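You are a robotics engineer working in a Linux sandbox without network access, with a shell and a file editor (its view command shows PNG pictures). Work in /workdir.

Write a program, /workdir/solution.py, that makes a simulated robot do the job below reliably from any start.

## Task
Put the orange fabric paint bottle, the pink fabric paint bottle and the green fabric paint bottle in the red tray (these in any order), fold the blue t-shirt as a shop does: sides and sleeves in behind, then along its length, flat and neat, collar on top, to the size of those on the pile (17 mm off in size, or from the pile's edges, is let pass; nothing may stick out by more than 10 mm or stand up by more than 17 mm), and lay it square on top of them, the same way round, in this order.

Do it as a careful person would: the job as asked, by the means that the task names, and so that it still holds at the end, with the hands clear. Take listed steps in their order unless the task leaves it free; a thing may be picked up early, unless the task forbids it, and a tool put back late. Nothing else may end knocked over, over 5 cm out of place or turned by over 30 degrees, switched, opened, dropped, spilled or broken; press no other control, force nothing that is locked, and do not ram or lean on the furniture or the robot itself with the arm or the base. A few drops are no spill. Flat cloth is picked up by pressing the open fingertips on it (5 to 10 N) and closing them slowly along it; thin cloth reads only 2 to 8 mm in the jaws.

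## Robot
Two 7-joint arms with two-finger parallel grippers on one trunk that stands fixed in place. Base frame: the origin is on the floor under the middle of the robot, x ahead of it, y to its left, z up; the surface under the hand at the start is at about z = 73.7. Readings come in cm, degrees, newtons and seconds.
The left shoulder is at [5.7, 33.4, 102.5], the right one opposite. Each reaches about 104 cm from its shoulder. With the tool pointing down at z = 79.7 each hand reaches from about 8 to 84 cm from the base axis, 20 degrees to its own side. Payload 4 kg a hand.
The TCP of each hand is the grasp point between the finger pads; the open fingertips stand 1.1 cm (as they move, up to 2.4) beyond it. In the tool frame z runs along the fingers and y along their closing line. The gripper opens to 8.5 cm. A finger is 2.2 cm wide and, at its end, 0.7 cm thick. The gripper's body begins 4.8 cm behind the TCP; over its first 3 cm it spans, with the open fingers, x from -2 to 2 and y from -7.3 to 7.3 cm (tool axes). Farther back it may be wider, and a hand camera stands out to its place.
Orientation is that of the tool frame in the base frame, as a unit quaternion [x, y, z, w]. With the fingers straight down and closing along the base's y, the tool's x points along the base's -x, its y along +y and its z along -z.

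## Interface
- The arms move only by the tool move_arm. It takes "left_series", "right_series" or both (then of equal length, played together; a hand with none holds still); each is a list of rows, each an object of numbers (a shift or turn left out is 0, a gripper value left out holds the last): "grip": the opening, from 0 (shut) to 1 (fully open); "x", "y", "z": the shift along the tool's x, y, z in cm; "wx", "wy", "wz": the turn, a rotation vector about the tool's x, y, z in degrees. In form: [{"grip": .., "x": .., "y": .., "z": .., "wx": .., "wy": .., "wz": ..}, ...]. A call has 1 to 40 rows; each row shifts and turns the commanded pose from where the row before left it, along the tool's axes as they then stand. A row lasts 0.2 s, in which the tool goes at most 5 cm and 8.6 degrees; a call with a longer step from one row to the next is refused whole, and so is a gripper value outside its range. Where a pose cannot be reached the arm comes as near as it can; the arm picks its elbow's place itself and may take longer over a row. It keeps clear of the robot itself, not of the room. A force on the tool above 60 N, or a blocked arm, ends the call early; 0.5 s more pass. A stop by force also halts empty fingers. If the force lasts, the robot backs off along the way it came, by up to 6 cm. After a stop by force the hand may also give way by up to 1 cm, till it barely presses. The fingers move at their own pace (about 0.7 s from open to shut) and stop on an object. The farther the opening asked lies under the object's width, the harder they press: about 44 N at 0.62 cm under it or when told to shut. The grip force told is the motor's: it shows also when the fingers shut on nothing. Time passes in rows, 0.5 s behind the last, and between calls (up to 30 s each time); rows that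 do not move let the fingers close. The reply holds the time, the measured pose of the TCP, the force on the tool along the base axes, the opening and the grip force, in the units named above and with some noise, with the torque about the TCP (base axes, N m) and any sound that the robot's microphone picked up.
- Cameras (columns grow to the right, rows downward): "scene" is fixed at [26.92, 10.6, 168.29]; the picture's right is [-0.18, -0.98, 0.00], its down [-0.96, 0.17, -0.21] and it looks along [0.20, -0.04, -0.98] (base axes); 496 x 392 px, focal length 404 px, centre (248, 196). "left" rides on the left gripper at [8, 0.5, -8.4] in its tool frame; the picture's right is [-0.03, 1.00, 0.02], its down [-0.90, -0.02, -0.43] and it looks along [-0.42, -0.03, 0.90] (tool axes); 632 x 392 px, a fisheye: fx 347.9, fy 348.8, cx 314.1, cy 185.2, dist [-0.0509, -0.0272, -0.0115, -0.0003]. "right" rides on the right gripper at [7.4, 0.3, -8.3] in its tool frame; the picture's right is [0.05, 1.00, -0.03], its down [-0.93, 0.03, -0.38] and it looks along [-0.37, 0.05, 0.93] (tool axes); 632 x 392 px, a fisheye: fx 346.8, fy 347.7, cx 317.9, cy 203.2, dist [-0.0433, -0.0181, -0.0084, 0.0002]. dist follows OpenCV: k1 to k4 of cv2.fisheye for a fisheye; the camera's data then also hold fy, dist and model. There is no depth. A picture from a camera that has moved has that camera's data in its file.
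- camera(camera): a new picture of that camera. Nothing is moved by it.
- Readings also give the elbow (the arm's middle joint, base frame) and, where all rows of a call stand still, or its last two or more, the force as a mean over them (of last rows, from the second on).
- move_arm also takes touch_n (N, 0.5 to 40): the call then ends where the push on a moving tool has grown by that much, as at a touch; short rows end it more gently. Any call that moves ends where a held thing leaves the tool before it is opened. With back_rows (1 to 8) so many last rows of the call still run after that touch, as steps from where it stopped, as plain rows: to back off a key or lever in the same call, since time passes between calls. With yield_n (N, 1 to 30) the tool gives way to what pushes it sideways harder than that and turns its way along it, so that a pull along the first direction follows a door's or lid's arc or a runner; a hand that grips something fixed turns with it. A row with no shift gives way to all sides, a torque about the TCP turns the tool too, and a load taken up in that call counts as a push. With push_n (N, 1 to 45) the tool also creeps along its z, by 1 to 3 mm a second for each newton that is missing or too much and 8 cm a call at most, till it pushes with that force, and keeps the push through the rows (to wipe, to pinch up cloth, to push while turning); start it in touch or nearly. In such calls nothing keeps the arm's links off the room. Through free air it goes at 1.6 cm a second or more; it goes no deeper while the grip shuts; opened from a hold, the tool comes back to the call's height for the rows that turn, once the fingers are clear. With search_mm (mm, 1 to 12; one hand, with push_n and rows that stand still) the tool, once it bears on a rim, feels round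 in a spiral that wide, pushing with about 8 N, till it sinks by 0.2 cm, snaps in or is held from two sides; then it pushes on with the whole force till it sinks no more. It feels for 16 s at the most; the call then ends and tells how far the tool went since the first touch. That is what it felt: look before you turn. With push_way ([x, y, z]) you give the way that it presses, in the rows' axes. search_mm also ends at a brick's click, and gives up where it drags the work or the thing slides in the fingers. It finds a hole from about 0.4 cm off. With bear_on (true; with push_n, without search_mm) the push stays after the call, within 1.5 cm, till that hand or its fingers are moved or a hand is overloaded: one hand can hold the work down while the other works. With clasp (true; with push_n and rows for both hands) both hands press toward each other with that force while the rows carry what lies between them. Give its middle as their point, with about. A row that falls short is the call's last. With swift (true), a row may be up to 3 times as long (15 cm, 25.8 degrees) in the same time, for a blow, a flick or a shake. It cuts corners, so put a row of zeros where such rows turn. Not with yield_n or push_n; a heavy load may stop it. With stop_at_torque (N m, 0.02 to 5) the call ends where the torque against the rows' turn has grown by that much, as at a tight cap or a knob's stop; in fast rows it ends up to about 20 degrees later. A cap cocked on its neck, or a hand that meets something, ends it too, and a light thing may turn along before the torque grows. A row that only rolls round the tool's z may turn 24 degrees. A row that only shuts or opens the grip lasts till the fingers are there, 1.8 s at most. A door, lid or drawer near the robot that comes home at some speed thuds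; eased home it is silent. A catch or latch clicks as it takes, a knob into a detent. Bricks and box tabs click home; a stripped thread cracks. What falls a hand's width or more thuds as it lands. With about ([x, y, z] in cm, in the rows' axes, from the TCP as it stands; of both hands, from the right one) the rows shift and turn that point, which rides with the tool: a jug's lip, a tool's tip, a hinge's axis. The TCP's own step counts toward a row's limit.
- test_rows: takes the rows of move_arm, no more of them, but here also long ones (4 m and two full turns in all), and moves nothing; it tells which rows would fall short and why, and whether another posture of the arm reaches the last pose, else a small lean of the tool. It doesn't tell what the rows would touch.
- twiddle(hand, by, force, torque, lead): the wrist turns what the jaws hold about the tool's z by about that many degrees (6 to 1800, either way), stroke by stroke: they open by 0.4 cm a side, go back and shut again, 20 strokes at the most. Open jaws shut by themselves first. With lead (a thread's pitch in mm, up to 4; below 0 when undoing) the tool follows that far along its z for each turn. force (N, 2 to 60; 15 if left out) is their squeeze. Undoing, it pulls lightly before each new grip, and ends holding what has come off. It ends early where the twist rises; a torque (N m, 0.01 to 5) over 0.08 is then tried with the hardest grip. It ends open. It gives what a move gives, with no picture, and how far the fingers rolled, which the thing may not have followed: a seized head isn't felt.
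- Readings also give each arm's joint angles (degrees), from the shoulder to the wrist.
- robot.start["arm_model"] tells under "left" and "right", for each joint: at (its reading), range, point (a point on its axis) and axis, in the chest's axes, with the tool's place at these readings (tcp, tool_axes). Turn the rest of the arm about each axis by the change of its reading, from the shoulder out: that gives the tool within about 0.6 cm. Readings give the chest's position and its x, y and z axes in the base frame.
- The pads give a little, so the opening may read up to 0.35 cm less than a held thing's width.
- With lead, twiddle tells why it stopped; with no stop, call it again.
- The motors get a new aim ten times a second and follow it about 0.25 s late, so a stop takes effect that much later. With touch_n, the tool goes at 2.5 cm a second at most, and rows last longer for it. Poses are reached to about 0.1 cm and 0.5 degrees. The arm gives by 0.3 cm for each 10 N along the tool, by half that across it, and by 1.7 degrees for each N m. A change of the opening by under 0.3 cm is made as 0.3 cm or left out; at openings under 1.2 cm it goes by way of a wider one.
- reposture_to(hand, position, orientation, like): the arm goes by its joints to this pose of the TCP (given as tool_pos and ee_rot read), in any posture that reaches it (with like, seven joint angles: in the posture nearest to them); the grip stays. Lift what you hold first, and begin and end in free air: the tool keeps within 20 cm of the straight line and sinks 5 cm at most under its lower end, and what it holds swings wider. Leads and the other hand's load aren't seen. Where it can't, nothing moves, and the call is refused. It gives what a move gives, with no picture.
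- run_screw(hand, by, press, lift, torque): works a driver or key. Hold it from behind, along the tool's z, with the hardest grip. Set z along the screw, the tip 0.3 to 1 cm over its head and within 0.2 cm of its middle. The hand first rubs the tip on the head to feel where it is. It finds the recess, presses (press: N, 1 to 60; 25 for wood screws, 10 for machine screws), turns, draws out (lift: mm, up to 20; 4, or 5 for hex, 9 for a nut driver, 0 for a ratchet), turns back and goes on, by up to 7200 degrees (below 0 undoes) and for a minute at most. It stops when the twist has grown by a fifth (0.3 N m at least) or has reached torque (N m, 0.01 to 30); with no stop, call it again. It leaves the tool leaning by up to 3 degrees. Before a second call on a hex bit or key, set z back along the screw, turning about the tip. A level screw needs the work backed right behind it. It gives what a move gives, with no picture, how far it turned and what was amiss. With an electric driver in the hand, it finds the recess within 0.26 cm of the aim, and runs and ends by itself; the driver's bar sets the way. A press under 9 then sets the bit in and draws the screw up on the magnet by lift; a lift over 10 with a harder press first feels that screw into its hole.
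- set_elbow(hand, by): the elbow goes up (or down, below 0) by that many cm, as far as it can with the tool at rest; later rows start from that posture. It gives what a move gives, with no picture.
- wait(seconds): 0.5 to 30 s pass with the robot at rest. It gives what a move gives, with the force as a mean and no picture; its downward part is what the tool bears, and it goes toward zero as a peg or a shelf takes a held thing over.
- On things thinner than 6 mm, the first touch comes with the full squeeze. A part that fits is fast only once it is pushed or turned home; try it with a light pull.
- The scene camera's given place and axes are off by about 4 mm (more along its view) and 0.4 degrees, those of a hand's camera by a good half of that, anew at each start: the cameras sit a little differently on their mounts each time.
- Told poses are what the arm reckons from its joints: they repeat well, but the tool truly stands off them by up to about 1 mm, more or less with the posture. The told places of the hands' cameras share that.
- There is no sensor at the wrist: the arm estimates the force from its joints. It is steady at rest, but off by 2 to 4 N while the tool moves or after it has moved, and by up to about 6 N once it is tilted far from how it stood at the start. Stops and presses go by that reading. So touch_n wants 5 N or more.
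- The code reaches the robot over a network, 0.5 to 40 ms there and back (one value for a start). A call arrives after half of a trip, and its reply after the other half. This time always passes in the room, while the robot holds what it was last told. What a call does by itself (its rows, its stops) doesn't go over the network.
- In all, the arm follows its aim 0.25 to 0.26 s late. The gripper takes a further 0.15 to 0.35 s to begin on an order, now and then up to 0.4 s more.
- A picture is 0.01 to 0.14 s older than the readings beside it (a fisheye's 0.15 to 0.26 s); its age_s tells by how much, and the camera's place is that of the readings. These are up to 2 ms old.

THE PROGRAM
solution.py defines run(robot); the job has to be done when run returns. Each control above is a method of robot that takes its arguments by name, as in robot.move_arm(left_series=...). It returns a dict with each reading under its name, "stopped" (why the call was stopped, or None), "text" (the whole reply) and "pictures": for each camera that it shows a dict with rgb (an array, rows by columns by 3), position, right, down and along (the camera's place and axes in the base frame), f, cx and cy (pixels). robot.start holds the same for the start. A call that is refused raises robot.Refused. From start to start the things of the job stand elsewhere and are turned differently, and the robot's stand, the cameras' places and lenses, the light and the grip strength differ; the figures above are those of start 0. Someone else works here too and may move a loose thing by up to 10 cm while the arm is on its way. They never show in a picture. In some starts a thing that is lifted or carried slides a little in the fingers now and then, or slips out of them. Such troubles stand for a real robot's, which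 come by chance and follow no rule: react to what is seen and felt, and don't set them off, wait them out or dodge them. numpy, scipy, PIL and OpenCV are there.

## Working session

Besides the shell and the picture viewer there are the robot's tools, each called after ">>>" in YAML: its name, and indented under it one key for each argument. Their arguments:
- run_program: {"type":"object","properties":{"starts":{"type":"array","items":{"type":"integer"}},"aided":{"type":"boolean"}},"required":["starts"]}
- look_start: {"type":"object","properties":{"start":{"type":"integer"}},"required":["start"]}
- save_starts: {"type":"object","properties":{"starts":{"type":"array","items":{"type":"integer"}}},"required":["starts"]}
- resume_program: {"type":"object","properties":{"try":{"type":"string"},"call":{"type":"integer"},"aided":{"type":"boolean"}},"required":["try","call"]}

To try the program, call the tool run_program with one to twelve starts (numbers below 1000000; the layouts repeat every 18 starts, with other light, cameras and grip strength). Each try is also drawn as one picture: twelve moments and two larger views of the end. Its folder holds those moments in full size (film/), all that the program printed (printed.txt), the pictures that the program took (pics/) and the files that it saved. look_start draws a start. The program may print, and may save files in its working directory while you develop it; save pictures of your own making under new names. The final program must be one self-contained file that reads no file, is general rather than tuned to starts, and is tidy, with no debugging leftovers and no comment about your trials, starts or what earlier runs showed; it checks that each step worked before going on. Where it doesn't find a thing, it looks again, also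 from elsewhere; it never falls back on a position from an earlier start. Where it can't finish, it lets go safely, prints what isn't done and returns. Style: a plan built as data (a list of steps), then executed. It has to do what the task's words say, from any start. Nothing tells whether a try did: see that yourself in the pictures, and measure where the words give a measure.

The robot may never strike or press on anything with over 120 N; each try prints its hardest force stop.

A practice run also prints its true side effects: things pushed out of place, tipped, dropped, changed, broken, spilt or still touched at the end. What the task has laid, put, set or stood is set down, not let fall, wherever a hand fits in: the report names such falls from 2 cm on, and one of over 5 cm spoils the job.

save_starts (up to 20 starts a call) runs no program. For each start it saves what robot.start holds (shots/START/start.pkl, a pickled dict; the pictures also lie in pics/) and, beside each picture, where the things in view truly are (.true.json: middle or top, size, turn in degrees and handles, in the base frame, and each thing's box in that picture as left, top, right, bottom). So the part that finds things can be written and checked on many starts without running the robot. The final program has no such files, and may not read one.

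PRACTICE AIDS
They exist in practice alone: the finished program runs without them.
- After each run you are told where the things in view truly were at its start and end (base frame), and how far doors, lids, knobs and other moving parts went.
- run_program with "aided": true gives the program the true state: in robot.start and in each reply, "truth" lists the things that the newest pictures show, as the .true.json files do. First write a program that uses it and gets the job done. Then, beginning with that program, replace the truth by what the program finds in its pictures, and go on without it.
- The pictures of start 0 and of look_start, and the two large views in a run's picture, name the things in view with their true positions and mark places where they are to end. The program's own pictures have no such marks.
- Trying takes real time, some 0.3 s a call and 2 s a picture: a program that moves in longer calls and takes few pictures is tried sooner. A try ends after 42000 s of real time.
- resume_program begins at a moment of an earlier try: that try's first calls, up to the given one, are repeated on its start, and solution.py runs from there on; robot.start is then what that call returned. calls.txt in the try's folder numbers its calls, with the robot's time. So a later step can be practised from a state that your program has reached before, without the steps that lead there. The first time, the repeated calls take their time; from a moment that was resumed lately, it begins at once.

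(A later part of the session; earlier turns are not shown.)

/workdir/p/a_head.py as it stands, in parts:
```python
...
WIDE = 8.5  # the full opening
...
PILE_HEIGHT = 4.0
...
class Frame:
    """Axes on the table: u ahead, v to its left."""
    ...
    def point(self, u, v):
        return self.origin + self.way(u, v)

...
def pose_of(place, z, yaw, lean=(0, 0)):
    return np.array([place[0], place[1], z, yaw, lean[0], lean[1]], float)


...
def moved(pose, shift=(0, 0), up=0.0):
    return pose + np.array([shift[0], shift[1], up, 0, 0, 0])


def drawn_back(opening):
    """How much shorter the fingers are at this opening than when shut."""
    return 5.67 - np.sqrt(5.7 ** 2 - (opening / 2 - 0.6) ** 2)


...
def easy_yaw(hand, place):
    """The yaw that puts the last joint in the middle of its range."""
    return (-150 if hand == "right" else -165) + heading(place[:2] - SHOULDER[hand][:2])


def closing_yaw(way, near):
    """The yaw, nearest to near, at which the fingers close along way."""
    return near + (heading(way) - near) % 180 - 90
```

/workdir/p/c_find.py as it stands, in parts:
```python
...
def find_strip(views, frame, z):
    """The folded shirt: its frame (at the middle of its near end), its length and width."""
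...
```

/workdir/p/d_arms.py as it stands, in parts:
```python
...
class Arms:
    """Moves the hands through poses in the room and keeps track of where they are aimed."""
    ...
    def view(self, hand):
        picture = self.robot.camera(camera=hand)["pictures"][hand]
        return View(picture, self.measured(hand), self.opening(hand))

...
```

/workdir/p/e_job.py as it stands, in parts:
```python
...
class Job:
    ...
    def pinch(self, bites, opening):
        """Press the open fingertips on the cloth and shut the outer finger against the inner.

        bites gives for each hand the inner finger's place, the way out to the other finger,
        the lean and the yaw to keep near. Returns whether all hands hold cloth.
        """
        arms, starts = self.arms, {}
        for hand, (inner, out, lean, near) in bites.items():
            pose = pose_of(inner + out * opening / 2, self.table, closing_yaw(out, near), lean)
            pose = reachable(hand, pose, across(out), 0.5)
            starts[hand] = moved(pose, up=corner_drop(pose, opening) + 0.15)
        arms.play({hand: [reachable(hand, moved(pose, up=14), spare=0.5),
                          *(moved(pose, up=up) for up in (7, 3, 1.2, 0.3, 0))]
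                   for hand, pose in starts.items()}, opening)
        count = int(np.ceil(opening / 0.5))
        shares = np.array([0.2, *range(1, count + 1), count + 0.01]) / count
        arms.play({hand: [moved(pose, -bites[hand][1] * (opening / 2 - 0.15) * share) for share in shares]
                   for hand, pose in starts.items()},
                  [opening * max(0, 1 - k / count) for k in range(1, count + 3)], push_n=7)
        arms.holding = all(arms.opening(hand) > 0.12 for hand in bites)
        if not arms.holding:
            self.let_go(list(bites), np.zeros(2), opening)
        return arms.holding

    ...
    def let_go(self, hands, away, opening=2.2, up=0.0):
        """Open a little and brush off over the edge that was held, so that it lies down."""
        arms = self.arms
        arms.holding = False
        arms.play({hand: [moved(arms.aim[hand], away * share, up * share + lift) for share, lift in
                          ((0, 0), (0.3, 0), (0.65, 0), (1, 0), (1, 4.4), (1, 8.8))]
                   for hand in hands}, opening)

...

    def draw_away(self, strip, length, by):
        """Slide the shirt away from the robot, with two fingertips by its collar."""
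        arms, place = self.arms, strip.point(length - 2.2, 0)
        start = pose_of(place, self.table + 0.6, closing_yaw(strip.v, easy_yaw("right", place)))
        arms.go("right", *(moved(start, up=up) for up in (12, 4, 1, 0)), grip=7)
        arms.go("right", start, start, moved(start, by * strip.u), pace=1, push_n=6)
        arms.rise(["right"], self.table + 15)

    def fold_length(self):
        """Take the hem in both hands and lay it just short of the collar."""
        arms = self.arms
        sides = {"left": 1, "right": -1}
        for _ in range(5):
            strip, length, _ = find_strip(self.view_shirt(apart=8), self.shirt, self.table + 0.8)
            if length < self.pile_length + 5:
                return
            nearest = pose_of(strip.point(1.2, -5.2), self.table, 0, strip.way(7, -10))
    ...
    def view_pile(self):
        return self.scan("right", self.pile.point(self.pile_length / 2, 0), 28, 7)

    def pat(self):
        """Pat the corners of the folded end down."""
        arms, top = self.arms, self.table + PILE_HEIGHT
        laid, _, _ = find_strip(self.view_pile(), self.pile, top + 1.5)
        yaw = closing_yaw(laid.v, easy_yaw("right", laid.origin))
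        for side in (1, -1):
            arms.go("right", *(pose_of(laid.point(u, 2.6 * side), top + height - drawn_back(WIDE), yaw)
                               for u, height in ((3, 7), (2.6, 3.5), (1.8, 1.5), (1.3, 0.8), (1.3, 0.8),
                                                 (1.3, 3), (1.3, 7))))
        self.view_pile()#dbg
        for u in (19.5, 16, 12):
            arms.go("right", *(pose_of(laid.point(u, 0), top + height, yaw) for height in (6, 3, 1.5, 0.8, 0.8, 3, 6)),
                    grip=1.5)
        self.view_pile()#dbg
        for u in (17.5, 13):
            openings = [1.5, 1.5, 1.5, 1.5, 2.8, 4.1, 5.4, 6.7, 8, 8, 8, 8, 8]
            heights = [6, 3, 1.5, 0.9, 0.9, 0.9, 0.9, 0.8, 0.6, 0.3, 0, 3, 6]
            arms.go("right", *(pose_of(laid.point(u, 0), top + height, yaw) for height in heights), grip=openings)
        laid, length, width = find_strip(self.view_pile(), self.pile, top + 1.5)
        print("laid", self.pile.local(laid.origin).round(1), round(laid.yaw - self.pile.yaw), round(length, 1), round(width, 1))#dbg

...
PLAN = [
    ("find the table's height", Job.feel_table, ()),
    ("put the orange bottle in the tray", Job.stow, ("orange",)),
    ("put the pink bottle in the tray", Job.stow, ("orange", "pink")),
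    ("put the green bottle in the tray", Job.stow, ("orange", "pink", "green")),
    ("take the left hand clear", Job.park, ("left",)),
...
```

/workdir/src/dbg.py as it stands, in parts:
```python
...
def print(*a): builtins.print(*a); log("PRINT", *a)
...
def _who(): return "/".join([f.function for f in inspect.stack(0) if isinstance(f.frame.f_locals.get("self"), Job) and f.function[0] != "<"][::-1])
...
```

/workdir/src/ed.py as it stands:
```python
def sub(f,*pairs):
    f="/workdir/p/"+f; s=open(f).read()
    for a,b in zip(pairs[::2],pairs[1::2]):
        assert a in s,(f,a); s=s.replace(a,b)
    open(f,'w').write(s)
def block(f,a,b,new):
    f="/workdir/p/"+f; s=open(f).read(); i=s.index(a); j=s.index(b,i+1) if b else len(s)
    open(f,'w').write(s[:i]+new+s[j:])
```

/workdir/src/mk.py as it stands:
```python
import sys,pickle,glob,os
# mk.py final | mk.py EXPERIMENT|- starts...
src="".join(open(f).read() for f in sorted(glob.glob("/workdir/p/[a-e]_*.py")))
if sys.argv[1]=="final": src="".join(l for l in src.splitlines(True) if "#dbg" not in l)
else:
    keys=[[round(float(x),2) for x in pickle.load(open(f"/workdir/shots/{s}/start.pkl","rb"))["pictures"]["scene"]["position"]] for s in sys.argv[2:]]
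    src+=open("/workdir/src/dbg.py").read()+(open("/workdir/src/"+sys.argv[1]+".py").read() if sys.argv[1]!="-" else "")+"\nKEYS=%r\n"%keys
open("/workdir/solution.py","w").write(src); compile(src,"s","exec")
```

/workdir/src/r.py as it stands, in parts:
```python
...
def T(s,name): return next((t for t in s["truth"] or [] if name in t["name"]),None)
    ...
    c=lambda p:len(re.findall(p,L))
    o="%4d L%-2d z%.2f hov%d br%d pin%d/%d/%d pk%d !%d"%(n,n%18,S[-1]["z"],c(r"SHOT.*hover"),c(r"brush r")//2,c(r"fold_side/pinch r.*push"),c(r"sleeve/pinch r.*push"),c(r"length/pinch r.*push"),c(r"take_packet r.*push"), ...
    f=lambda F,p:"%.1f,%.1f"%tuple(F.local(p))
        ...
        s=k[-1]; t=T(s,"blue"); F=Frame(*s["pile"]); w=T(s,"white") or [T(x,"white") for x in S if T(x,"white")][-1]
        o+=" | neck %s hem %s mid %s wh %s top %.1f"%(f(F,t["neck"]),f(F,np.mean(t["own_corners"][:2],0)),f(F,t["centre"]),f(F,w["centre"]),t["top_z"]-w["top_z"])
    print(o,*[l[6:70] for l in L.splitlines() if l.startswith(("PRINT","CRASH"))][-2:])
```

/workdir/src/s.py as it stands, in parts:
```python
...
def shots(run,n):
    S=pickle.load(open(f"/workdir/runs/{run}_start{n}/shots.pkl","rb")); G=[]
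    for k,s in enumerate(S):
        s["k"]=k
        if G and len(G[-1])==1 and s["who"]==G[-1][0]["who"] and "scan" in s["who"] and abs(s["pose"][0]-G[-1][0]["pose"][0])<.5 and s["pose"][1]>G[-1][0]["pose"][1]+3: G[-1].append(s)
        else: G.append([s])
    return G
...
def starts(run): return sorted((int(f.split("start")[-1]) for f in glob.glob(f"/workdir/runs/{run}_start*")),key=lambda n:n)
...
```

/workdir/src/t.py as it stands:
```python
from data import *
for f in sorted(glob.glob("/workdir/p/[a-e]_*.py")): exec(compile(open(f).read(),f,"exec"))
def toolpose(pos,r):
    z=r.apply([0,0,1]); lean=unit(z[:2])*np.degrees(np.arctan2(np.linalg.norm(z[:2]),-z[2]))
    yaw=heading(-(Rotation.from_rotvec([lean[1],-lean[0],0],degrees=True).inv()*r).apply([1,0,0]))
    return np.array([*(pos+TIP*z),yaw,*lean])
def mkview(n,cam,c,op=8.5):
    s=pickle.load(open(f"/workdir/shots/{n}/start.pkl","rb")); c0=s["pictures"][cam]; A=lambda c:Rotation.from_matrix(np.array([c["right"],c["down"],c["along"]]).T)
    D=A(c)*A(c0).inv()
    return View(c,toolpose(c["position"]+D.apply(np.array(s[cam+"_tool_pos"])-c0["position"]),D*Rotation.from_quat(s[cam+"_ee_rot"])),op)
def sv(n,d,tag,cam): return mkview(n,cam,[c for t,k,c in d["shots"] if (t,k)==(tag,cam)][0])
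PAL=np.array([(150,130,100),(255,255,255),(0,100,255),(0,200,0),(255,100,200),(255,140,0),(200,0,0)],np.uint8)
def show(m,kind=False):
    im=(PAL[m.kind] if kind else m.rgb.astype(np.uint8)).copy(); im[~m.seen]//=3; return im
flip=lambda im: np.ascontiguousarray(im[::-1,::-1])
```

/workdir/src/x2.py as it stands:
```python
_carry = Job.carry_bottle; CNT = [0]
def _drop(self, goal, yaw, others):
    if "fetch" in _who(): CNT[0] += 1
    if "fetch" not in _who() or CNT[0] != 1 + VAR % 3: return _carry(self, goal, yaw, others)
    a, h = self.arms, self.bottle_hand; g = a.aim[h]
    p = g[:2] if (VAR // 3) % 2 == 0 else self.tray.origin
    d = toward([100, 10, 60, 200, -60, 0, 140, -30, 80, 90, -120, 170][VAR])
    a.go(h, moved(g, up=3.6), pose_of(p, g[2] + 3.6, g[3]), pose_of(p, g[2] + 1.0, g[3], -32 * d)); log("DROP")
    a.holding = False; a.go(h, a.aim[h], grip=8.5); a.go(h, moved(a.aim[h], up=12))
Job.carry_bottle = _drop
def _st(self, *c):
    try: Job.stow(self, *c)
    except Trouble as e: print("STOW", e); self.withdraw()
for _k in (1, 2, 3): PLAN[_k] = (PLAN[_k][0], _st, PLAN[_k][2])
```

```bash
cd /workdir/src; python3 - <<'E'
s=open("r.py").read()
s=s.replace('''top %.1f"%(f(F,t["neck"]),f(F,np.mean(t["own_corners"][:2],0)),f(F,t["centre"]),f(F,w["centre"]),t["top_z"]-w["top_z"])''','''top %s"%(f(F,t["neck"]),f(F,np.mean(t["own_corners"][:2],0)),f(F,t["centre"]),f(F,w["centre"]),"/".join("%.1f"%(T(x,"blue")["top_z"]-x["z"]-4) for x in k[3::2]))''')
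s=s.replace('z%.2f hov%d br%d','up%d hov%d br%d+%d dr%d').replace('S[-1]["z"],c(r"SHOT.*hover"),c(r"brush r")//2,','c(r"stand_up/leave_bottle")//2,c(r"SHOT.*hover"),c(r"brush r")//2,c(r"smooth/stroke r.*push"),c(r"draw_away r.*push"),')
open("r.py","w").write(s)
E
python3 r.py 020; grep -h '!!' ../runs/020_*/log.txt | grep -v "as was asked" | cut -c1-170; grep "draw_away r.*push\|find_strip" ../runs/020_start1009/log.txt | cut -c1-150 | head -5;  grep -h "draw_away r.*push" ../runs/0{19,20}_start101[05]/log.txt | cut -c1-150; python3 s.py 020 1008,1011,1012,1015,1019,1020,1022,1023,1025,1010,1021 6 fold_length@0:t fold_length@-1:k pat@-1:p
```

```text
1008 L0  up2 hov4 br1+3 dr0 pin2/2/1 pk1 !0 | hem -2.2,0.8 top 3.6 | neck 21.6,-0.4 hem 18.1,-0.3 mid 9.7,-0.1 wh 10.9,0.2 top 3.7/3.0/2.9 laid [-0.6  0.2] -2 21.6 17.5
1009 L1  up2 hov4 br0+0 dr5 pin2/2/0 pk0 !0 | hem -42.1,-0.2 top 2.4 Stopped: the hem does not stay folded up. Not done: fold the shi
1010 L2  up2 hov4 br0+0 dr2 pin2/2/1 pk1 !1 | hem -0.8,0.0 top 4.4 | neck 21.7,1.7 hem 19.0,1.5 mid 9.7,0.5 wh 11.2,-0.1 top 2.9/2.9/2.9 laid [-0.7 -0.5] 5 22.2 18.5
1011 L3  up2 hov4 br0+0 dr0 pin2/2/1 pk1 !0 | hem -0.3,0.9 top 3.6 | neck 21.3,0.6 hem 19.5,0.1 mid 9.4,-0.1 wh 10.8,-0.2 top 3.1/2.8/2.7 laid [-0.5  0.1] -1 21.6 17.8
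1012 L4  up2 hov4 br0+0 dr0 pin2/2/1 pk1 !0 | hem 0.6,1.7 top 3.2 | neck 20.6,1.2 hem 19.5,-1.2 mid 9.6,0.5 wh 10.5,-0.4 top 3.8/3.3/3.6 laid [0.1 0.9] -1 20.5 17.2
1015 L7  up2 hov4 br0+0 dr2 pin2/2/1 pk1 !0 | hem -0.5,-0.0 top 3.5 | neck 22.2,-0.4 hem 20.7,-0.5 mid 10.5,-0.2 wh 11.1,0.0 top 3.5/2.7/2.7 laid [0.1 0.2] -2 21.9 17.8
1019 L11 up2 hov4 br0+0 dr0 pin2/2/1 pk1 !0 | hem -0.7,-0.4 top 3.1 | neck 21.5,0.2 hem 19.7,1.0 mid 9.8,-0.3 wh 10.7,0.1 top 3.1/3.0/2.8 laid [-0.2 -0.7] 1 21.8 17.6
1020 L12 up0 hov4 br1+0 dr0 pin2/2/1 pk1 !0 | hem -1.2,0.5 top 3.3 | neck 23.0,-0.1 hem 20.3,-1.7 mid 10.9,-0.1 wh 11.1,0.2 top 3.4/3.0/3.0 laid [ 0.3 -0.9] 2 22.5 18.0
1021 L13 up2 hov6 br1+0 dr0 pin2/2/1 pk1 !2 | hem 0.7,0.5 top 3.2 | neck 20.2,0.6 hem 19.3,-1.0 mid 8.9,-0.1 wh 10.8,-0.3 top 3.2/2.6/2.9 laid [-0.8  0.5] -2 21.4 17.9
1022 L14 up0 hov4 br1+0 dr0 pin2/2/1 pk1 !0 | hem -0.3,0.0 top 3.5 | neck 21.9,0.7 hem 20.3,0.3 mid 10.2,-0.0 wh 11.0,0.1 top 3.4/2.9/3.0 laid [-0.3 -0.3] 1 22.0 17.9
1023 L15 up3 hov4 br1+1 dr0 pin2/2/1 pk1 !1 | hem -1.7,0.4 top 3.6 | neck 21.5,0.6 hem 17.9,-0.6 mid 9.2,0.3 wh 11.0,-0.3 top 3.5/3.5/3.5 laid [-0.9  0.5] 1 22.1 17.2
1025 L17 up2 hov4 br1+3 dr0 pin2/2/1 pk1 !0 | hem -1.1,1.1 top 3.0 | neck 21.5,-0.1 hem 19.2,-1.2 mid 9.4,0.0 wh 10.9,-0.5 top 2.9/2.9/2.9 laid [-0.5  0.9] -3 21.5 17.8
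   !! refused reposture_to it found no way there; nothing moved
   !! _st/stow/fetch/_drop/carry_bottle stopped in row 3 (left hand): the held thing left the tool; the commanded pose is now the measured one ['stopped in row 3 (left ha
   !! _st/stow/fetch/_drop/carry_bottle stopped in row 2 (left hand): the held thing left the tool; the commanded pose is now the measured one ['stopped in row 2 (left ha
   !! _st/stow/stand_up/_drop/carry_bottle stopped in row 8 (left hand): the held thing left the tool; the commanded pose is now the measured one ['stopped in row 8 (left
  FOUND find_strip (F(25.8 -17.8 -2.5) 42.5 18.4)
 t 400.7 fold_length/draw_away r 8 [  71.6  -19.8   72.8 -182.5   -0.2    0.2] F [0.8, 0.6, 1.3] open 7.05 0.0 [  8  67  -8  49   8  65 -17] push_n
  FOUND find_strip (F(25.9 -17.8 -2.6) 42.38 18.4)
 t 416.3 fold_length/draw_away r 8 [  71.5  -19.7   72.9 -182.6   -0.2    0. ] F [0.2, 0.1, 1.1] open 7.05 0.0 [  6  67 -16  48  16  66 -22] push_n
  FOUND find_strip (F(25.9 -17.8 -2.6) 42.38 18.27)
 t 281.3 fold_length/draw_away r 9 [  72.8  -24.    74.4 -185.     0.1    0.5] F [-2.2, 0.4, 5.3] open 7.07 1.5 [  4  66  -9  47   9  67 -17] push_n
 t 298.0 fold_length/draw_away r 5 [  73.   -24.    74.4 -185.7   -0.2    0.4] F [-2.9, 0.0, 3.2] open 7.07 1.0 [  4  67  -9  45   9  69 -17] push_n
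 t 281.6 fold_length/draw_away r 13 [  74.8  -21.7   74.3 -180.     0.1   -0.2] F [-2.7, 0.2, 5.4] open 7.06 2.2 [  7  71 -10  36  10  73 -13] push_n
 t 297.6 fold_length/draw_away r 5 [  75.4  -21.9   74.4 -179.4    0.1    0. ] F [-1.9, 0.7, 6.8] open 7.06 1.1 [  6  72 -11  34  11  75 -12] push_n
 t 400.1 fold_length/draw_away r 9 [  72.4  -23.6   74.4 -184.9    0.     0.2] F [-3.0, 1.0, 7.7] open 7.07 1.9 [  5  66 -10  48   9  67 -17] push_n
 t 417.4 fold_length/draw_away r 5 [  72.9  -23.7   74.4 -185.6    0.     0.1] F [-1.9, 0.5, 3.4] open 7.04 0.3 [  4  66 -10  46  10  68 -18] push_n
 t 400.1 fold_length/draw_away r 13 [  74.1  -20.9   74.1 -179.     0.     0. ] F [-3.6, 1.3, 6.2] open 7.1 3.0 [  7  70 -10  39  10  72 -13] push_n
 t 415.9 fold_length/draw_away r 7 [  74.2  -21.6   74.3 -181.7    0.2   -0.2] F [-2.9, 0.8, 7.3] open 7.06 2.3 [  6  70 -11  40  11  72 -16] push_n
```

View /workdir/v/a.png

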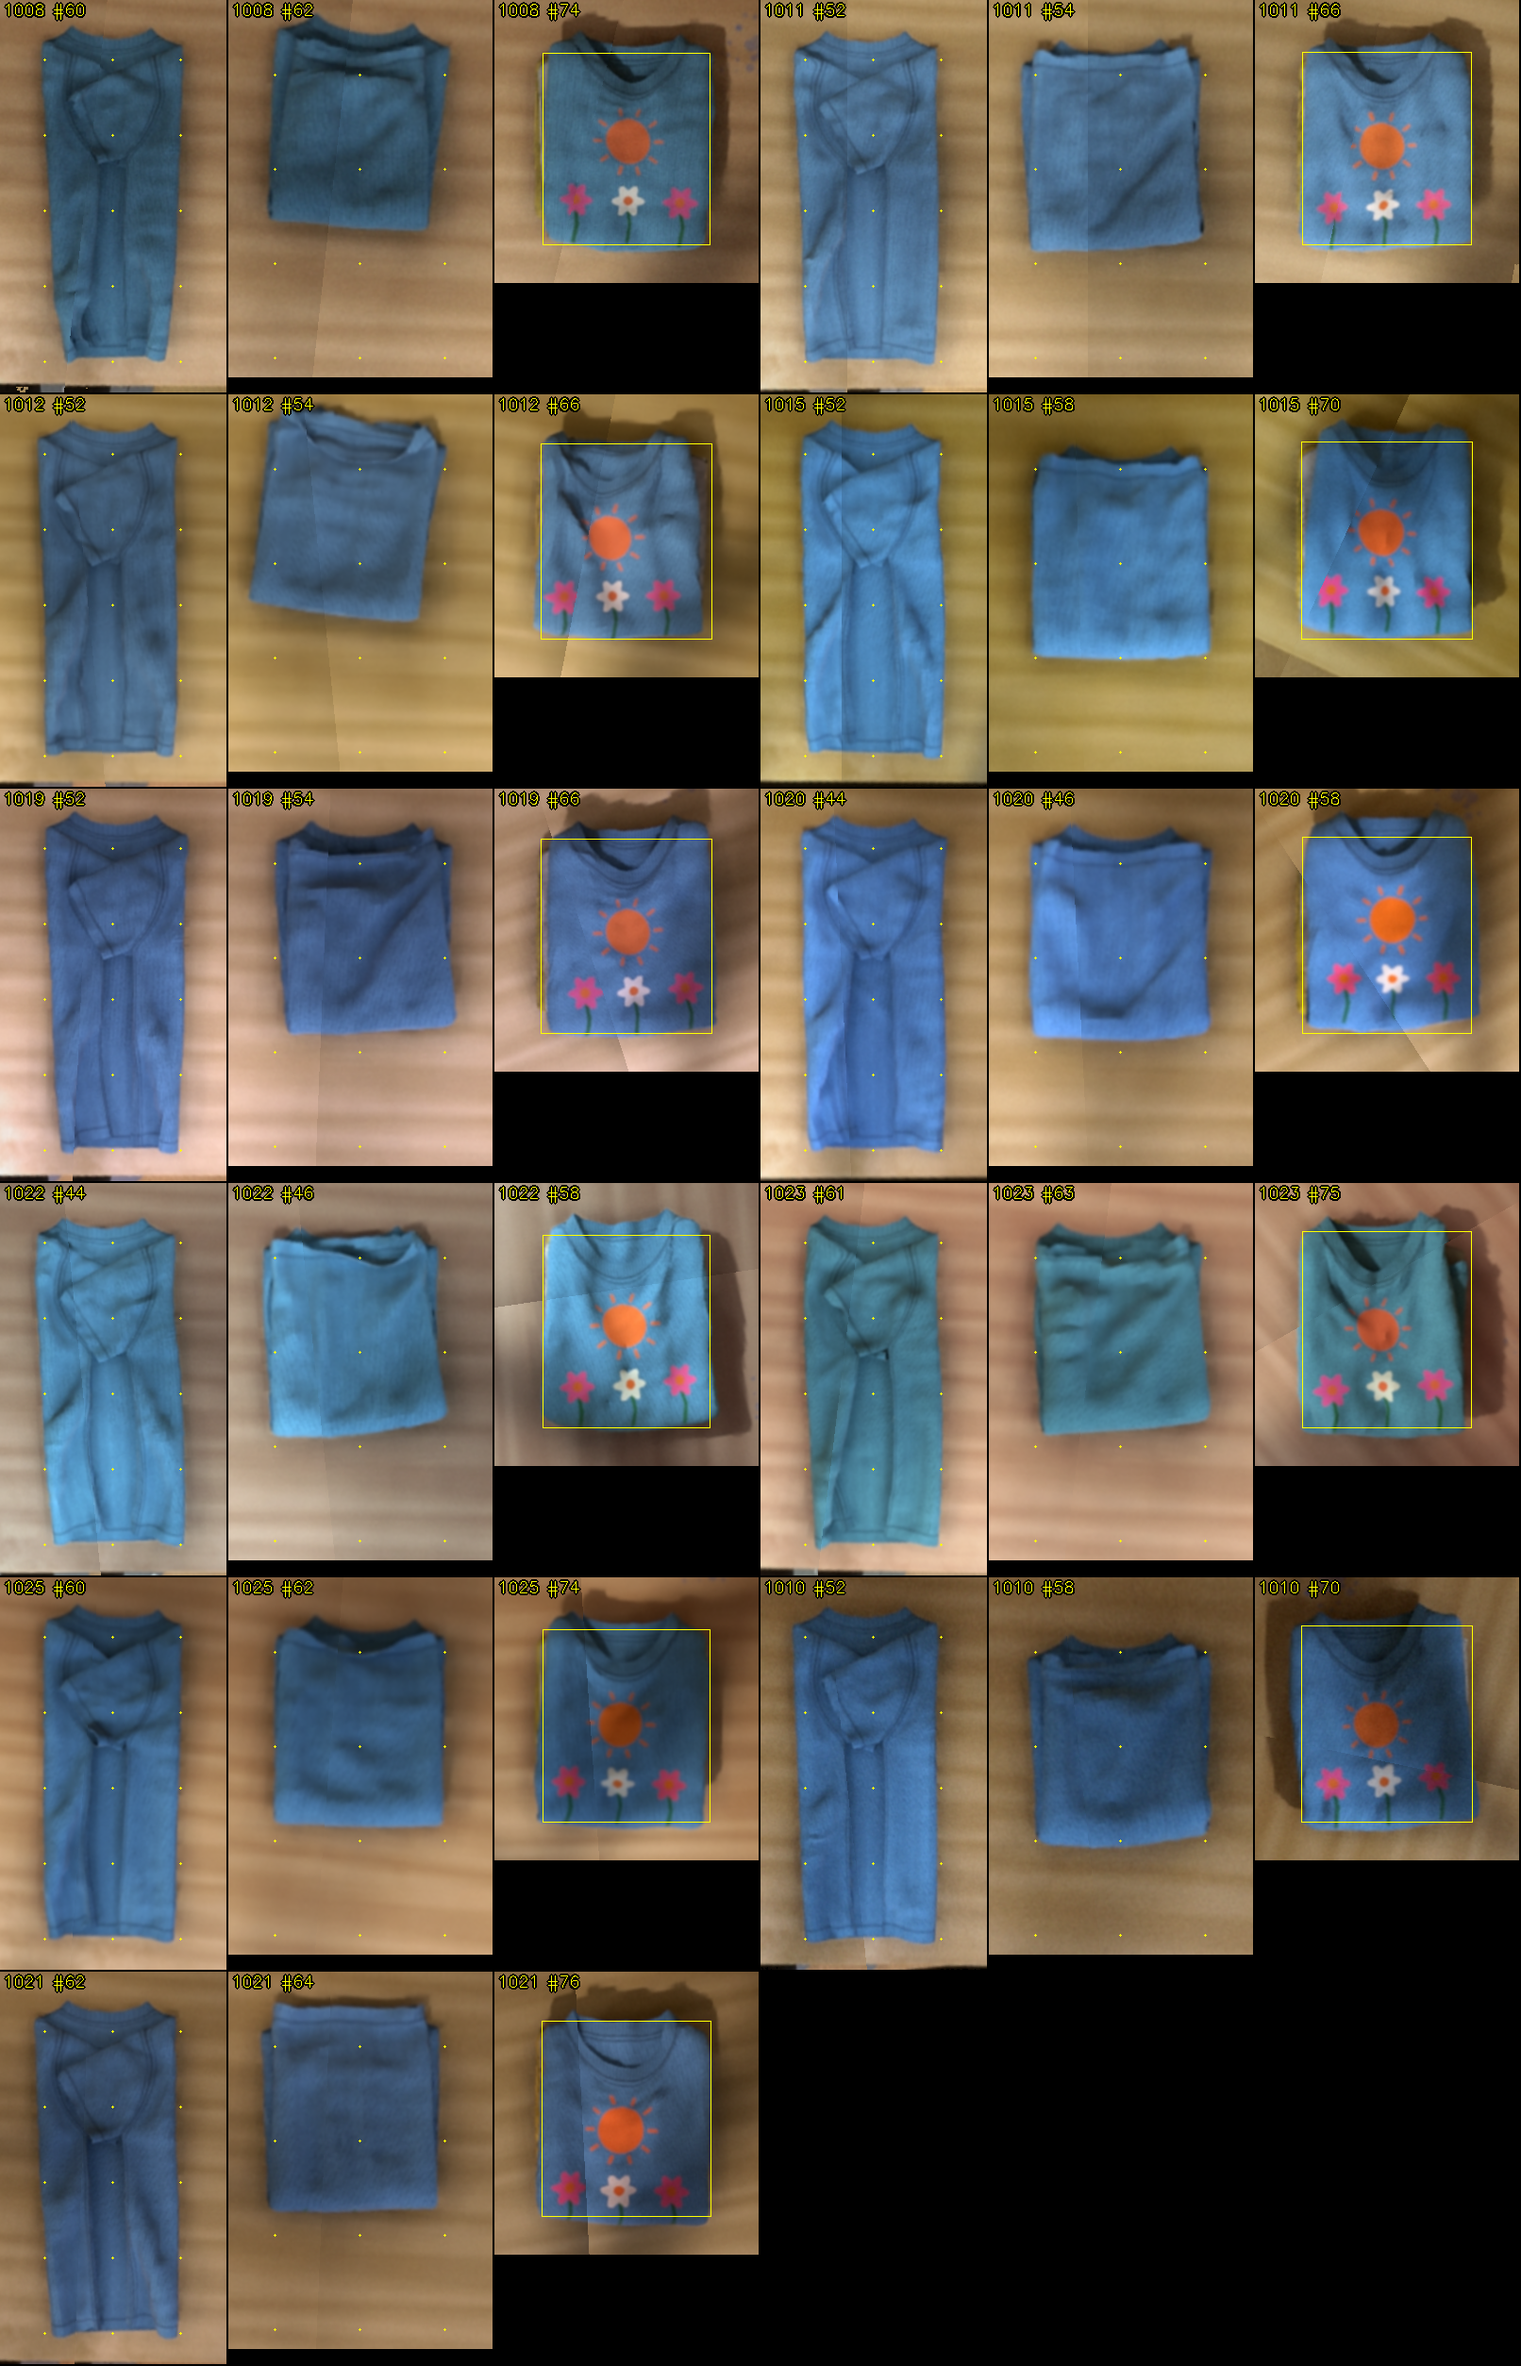

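```bash
cd /workdir/src
python3 s.py 020 1012,1023,1015 5 pat:p pat@-1:raw
```

```text
(no output)
```

View /workdir/v/a.png

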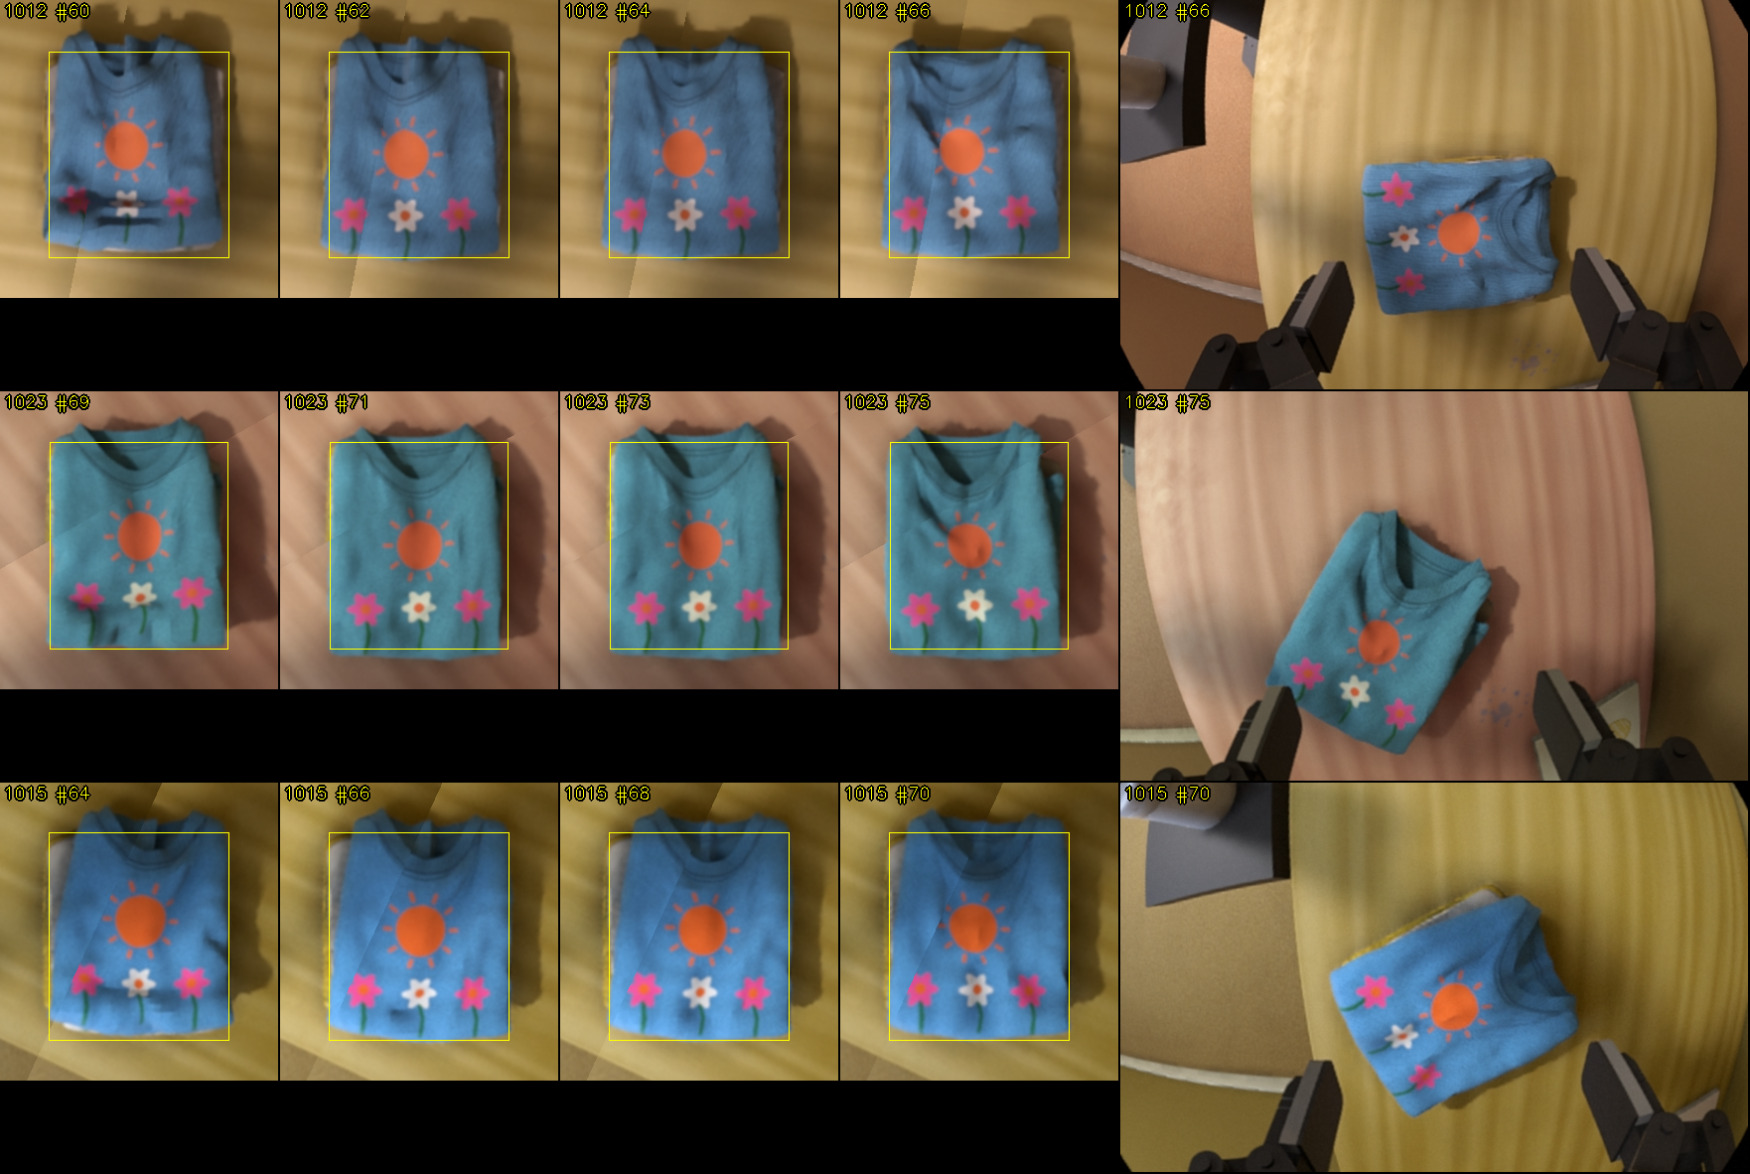

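```bash
cd /workdir/src; cat > /tmp/e.py <<'E'
from ed import *
block("e_job.py",'    def pat(self):','        laid, length, width = find_strip','''    def pat(self):
        """Pat the folded end down, then the chest and collar."""
        top = self.table + PILE_HEIGHT
        laid, _, _ = find_strip(self.view_pile(), self.pile, top + 1.5)
        yaw = closing_yaw(laid.v, easy_yaw("right", laid.origin))
        for u, v, slide, opening in ((1.3, 2.6, 1.7, WIDE), (1.3, -2.6, 1.7, WIDE), (12, 0, 0, 1.5),
                                     (16, 0, 0, 1.5), (19.5, 0, 0, 1.5), (17, 0, 0, WIDE), (12, 0, 0, WIDE)):
            self.arms.go("right", *(
                pose_of(laid.point(u + slide * ahead, v), top + up - drawn_back(opening), yaw)
                for ahead, up in ((1, 7), (0.75, 3.5), (0.3, 1.5), (0, 0.8), (0, 0.8), (0, 3), (0, 7))),
                grip=opening)
            if v < 0 or u > 19: self.arms.view("right")#dbg
''')
block("e_job.py",'    def draw_away(','    def fold_length(','''    def draw_away(self, strip, length, by):
        """Draw the shirt away from the robot by the back of its collar."""
        inner = strip.point(length - 2.6, 0)
        if self.pinch({"right": (inner, strip.u, -3 * strip.u, easy_yaw("right", inner))}, 3.3):
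            held = self.arms.aim["right"]
            self.arms.go("right", moved(held, strip.u, 0.8), moved(held, by * strip.u, 0.8), pace=2)
            self.let_go(["right"], 3.5 * strip.u)

''')
sub("e_job.py","arms.opening(hand) > 0.12","arms.opening(hand) > 0.06")
E
PYTHONPATH=. python3 /tmp/e.py
cat > res.py <<'E'
"""res.py RUN STEP starts...: call numbers to resume at, and the job's state there -> src/state.py"""
from s import *
run,step=sys.argv[1:3]; ST={}
for n in sys.argv[3:]:
    S=[s for g in shots(run,n) for s in g]; k=next(i for i,s in enumerate(S) if step in s["who"]); s=S[k]; t=S[k-1]["t"]
    L=open(f"/workdir/runs/{run}_start{n}/calls.txt").read().splitlines(); C=[l for l in L if "camera" in l]
    print(n,C[k-1][:80]); ST[round(t,1)]=(float(s["z"]),s["shirt"][0].tolist(),float(s["shirt"][1]),s["pile"][0].tolist(),float(s["pile"][1]),*map(float,s["size"]))
open("state.py","w").write("STATE=%r\n"%ST+'''
def restore(j):
    z,so,sy,po,py,j.pile_length,j.pile_width=STATE[min(STATE,key=lambda t:abs(t-j.arms.told["time"]))]
    j.table,j.shirt,j.pile,j.scale=z,Frame(so,sy),Frame(po,py),1.0
''')
E
python3 res.py 020 lay_on_pile 1012 1015
(cat state.py; cat <<'E'
def peek(j): j.arms.go("left", pose_of((62, 0), j.table + 16, -90, (0, 0)), pose_of((66, -8), j.table + 10, -90, (15, -55)))
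PLAN[:] = [("", restore, ()), ("", peek, ())] + PLAN[-2:]
PLAN.pop(1)
_go = Arms.go
def go(self, hand, *poses, **k):
    if _who() != "lay_on_pile" or hand == "left": return _go(self, hand, *poses, **k)
    cuts = [0, 7, 8] if len(poses) == 8 else [0, 3, 6, 9, 13]
    for a, b in zip(cuts, cuts[1:]):
        _go(self, hand, *poses[a:b], **k)
        if b == 8: j = JOB[-1]; p = j.pile.point(20, 0); _go(self, "left", pose_of((p[0] - 12, 0), j.table + 22, -90), pose_of(p + (-3, 27), j.table + 16, -90, (8, -35)))
        self.view("left" if b != 7 else "right")
    return True
Arms.go = go
E
) > x3.py; cd ..; python3 src/mk.py x3
```

```text
1012 234 420.0 s camera
1015 245 461.6 s camera
```

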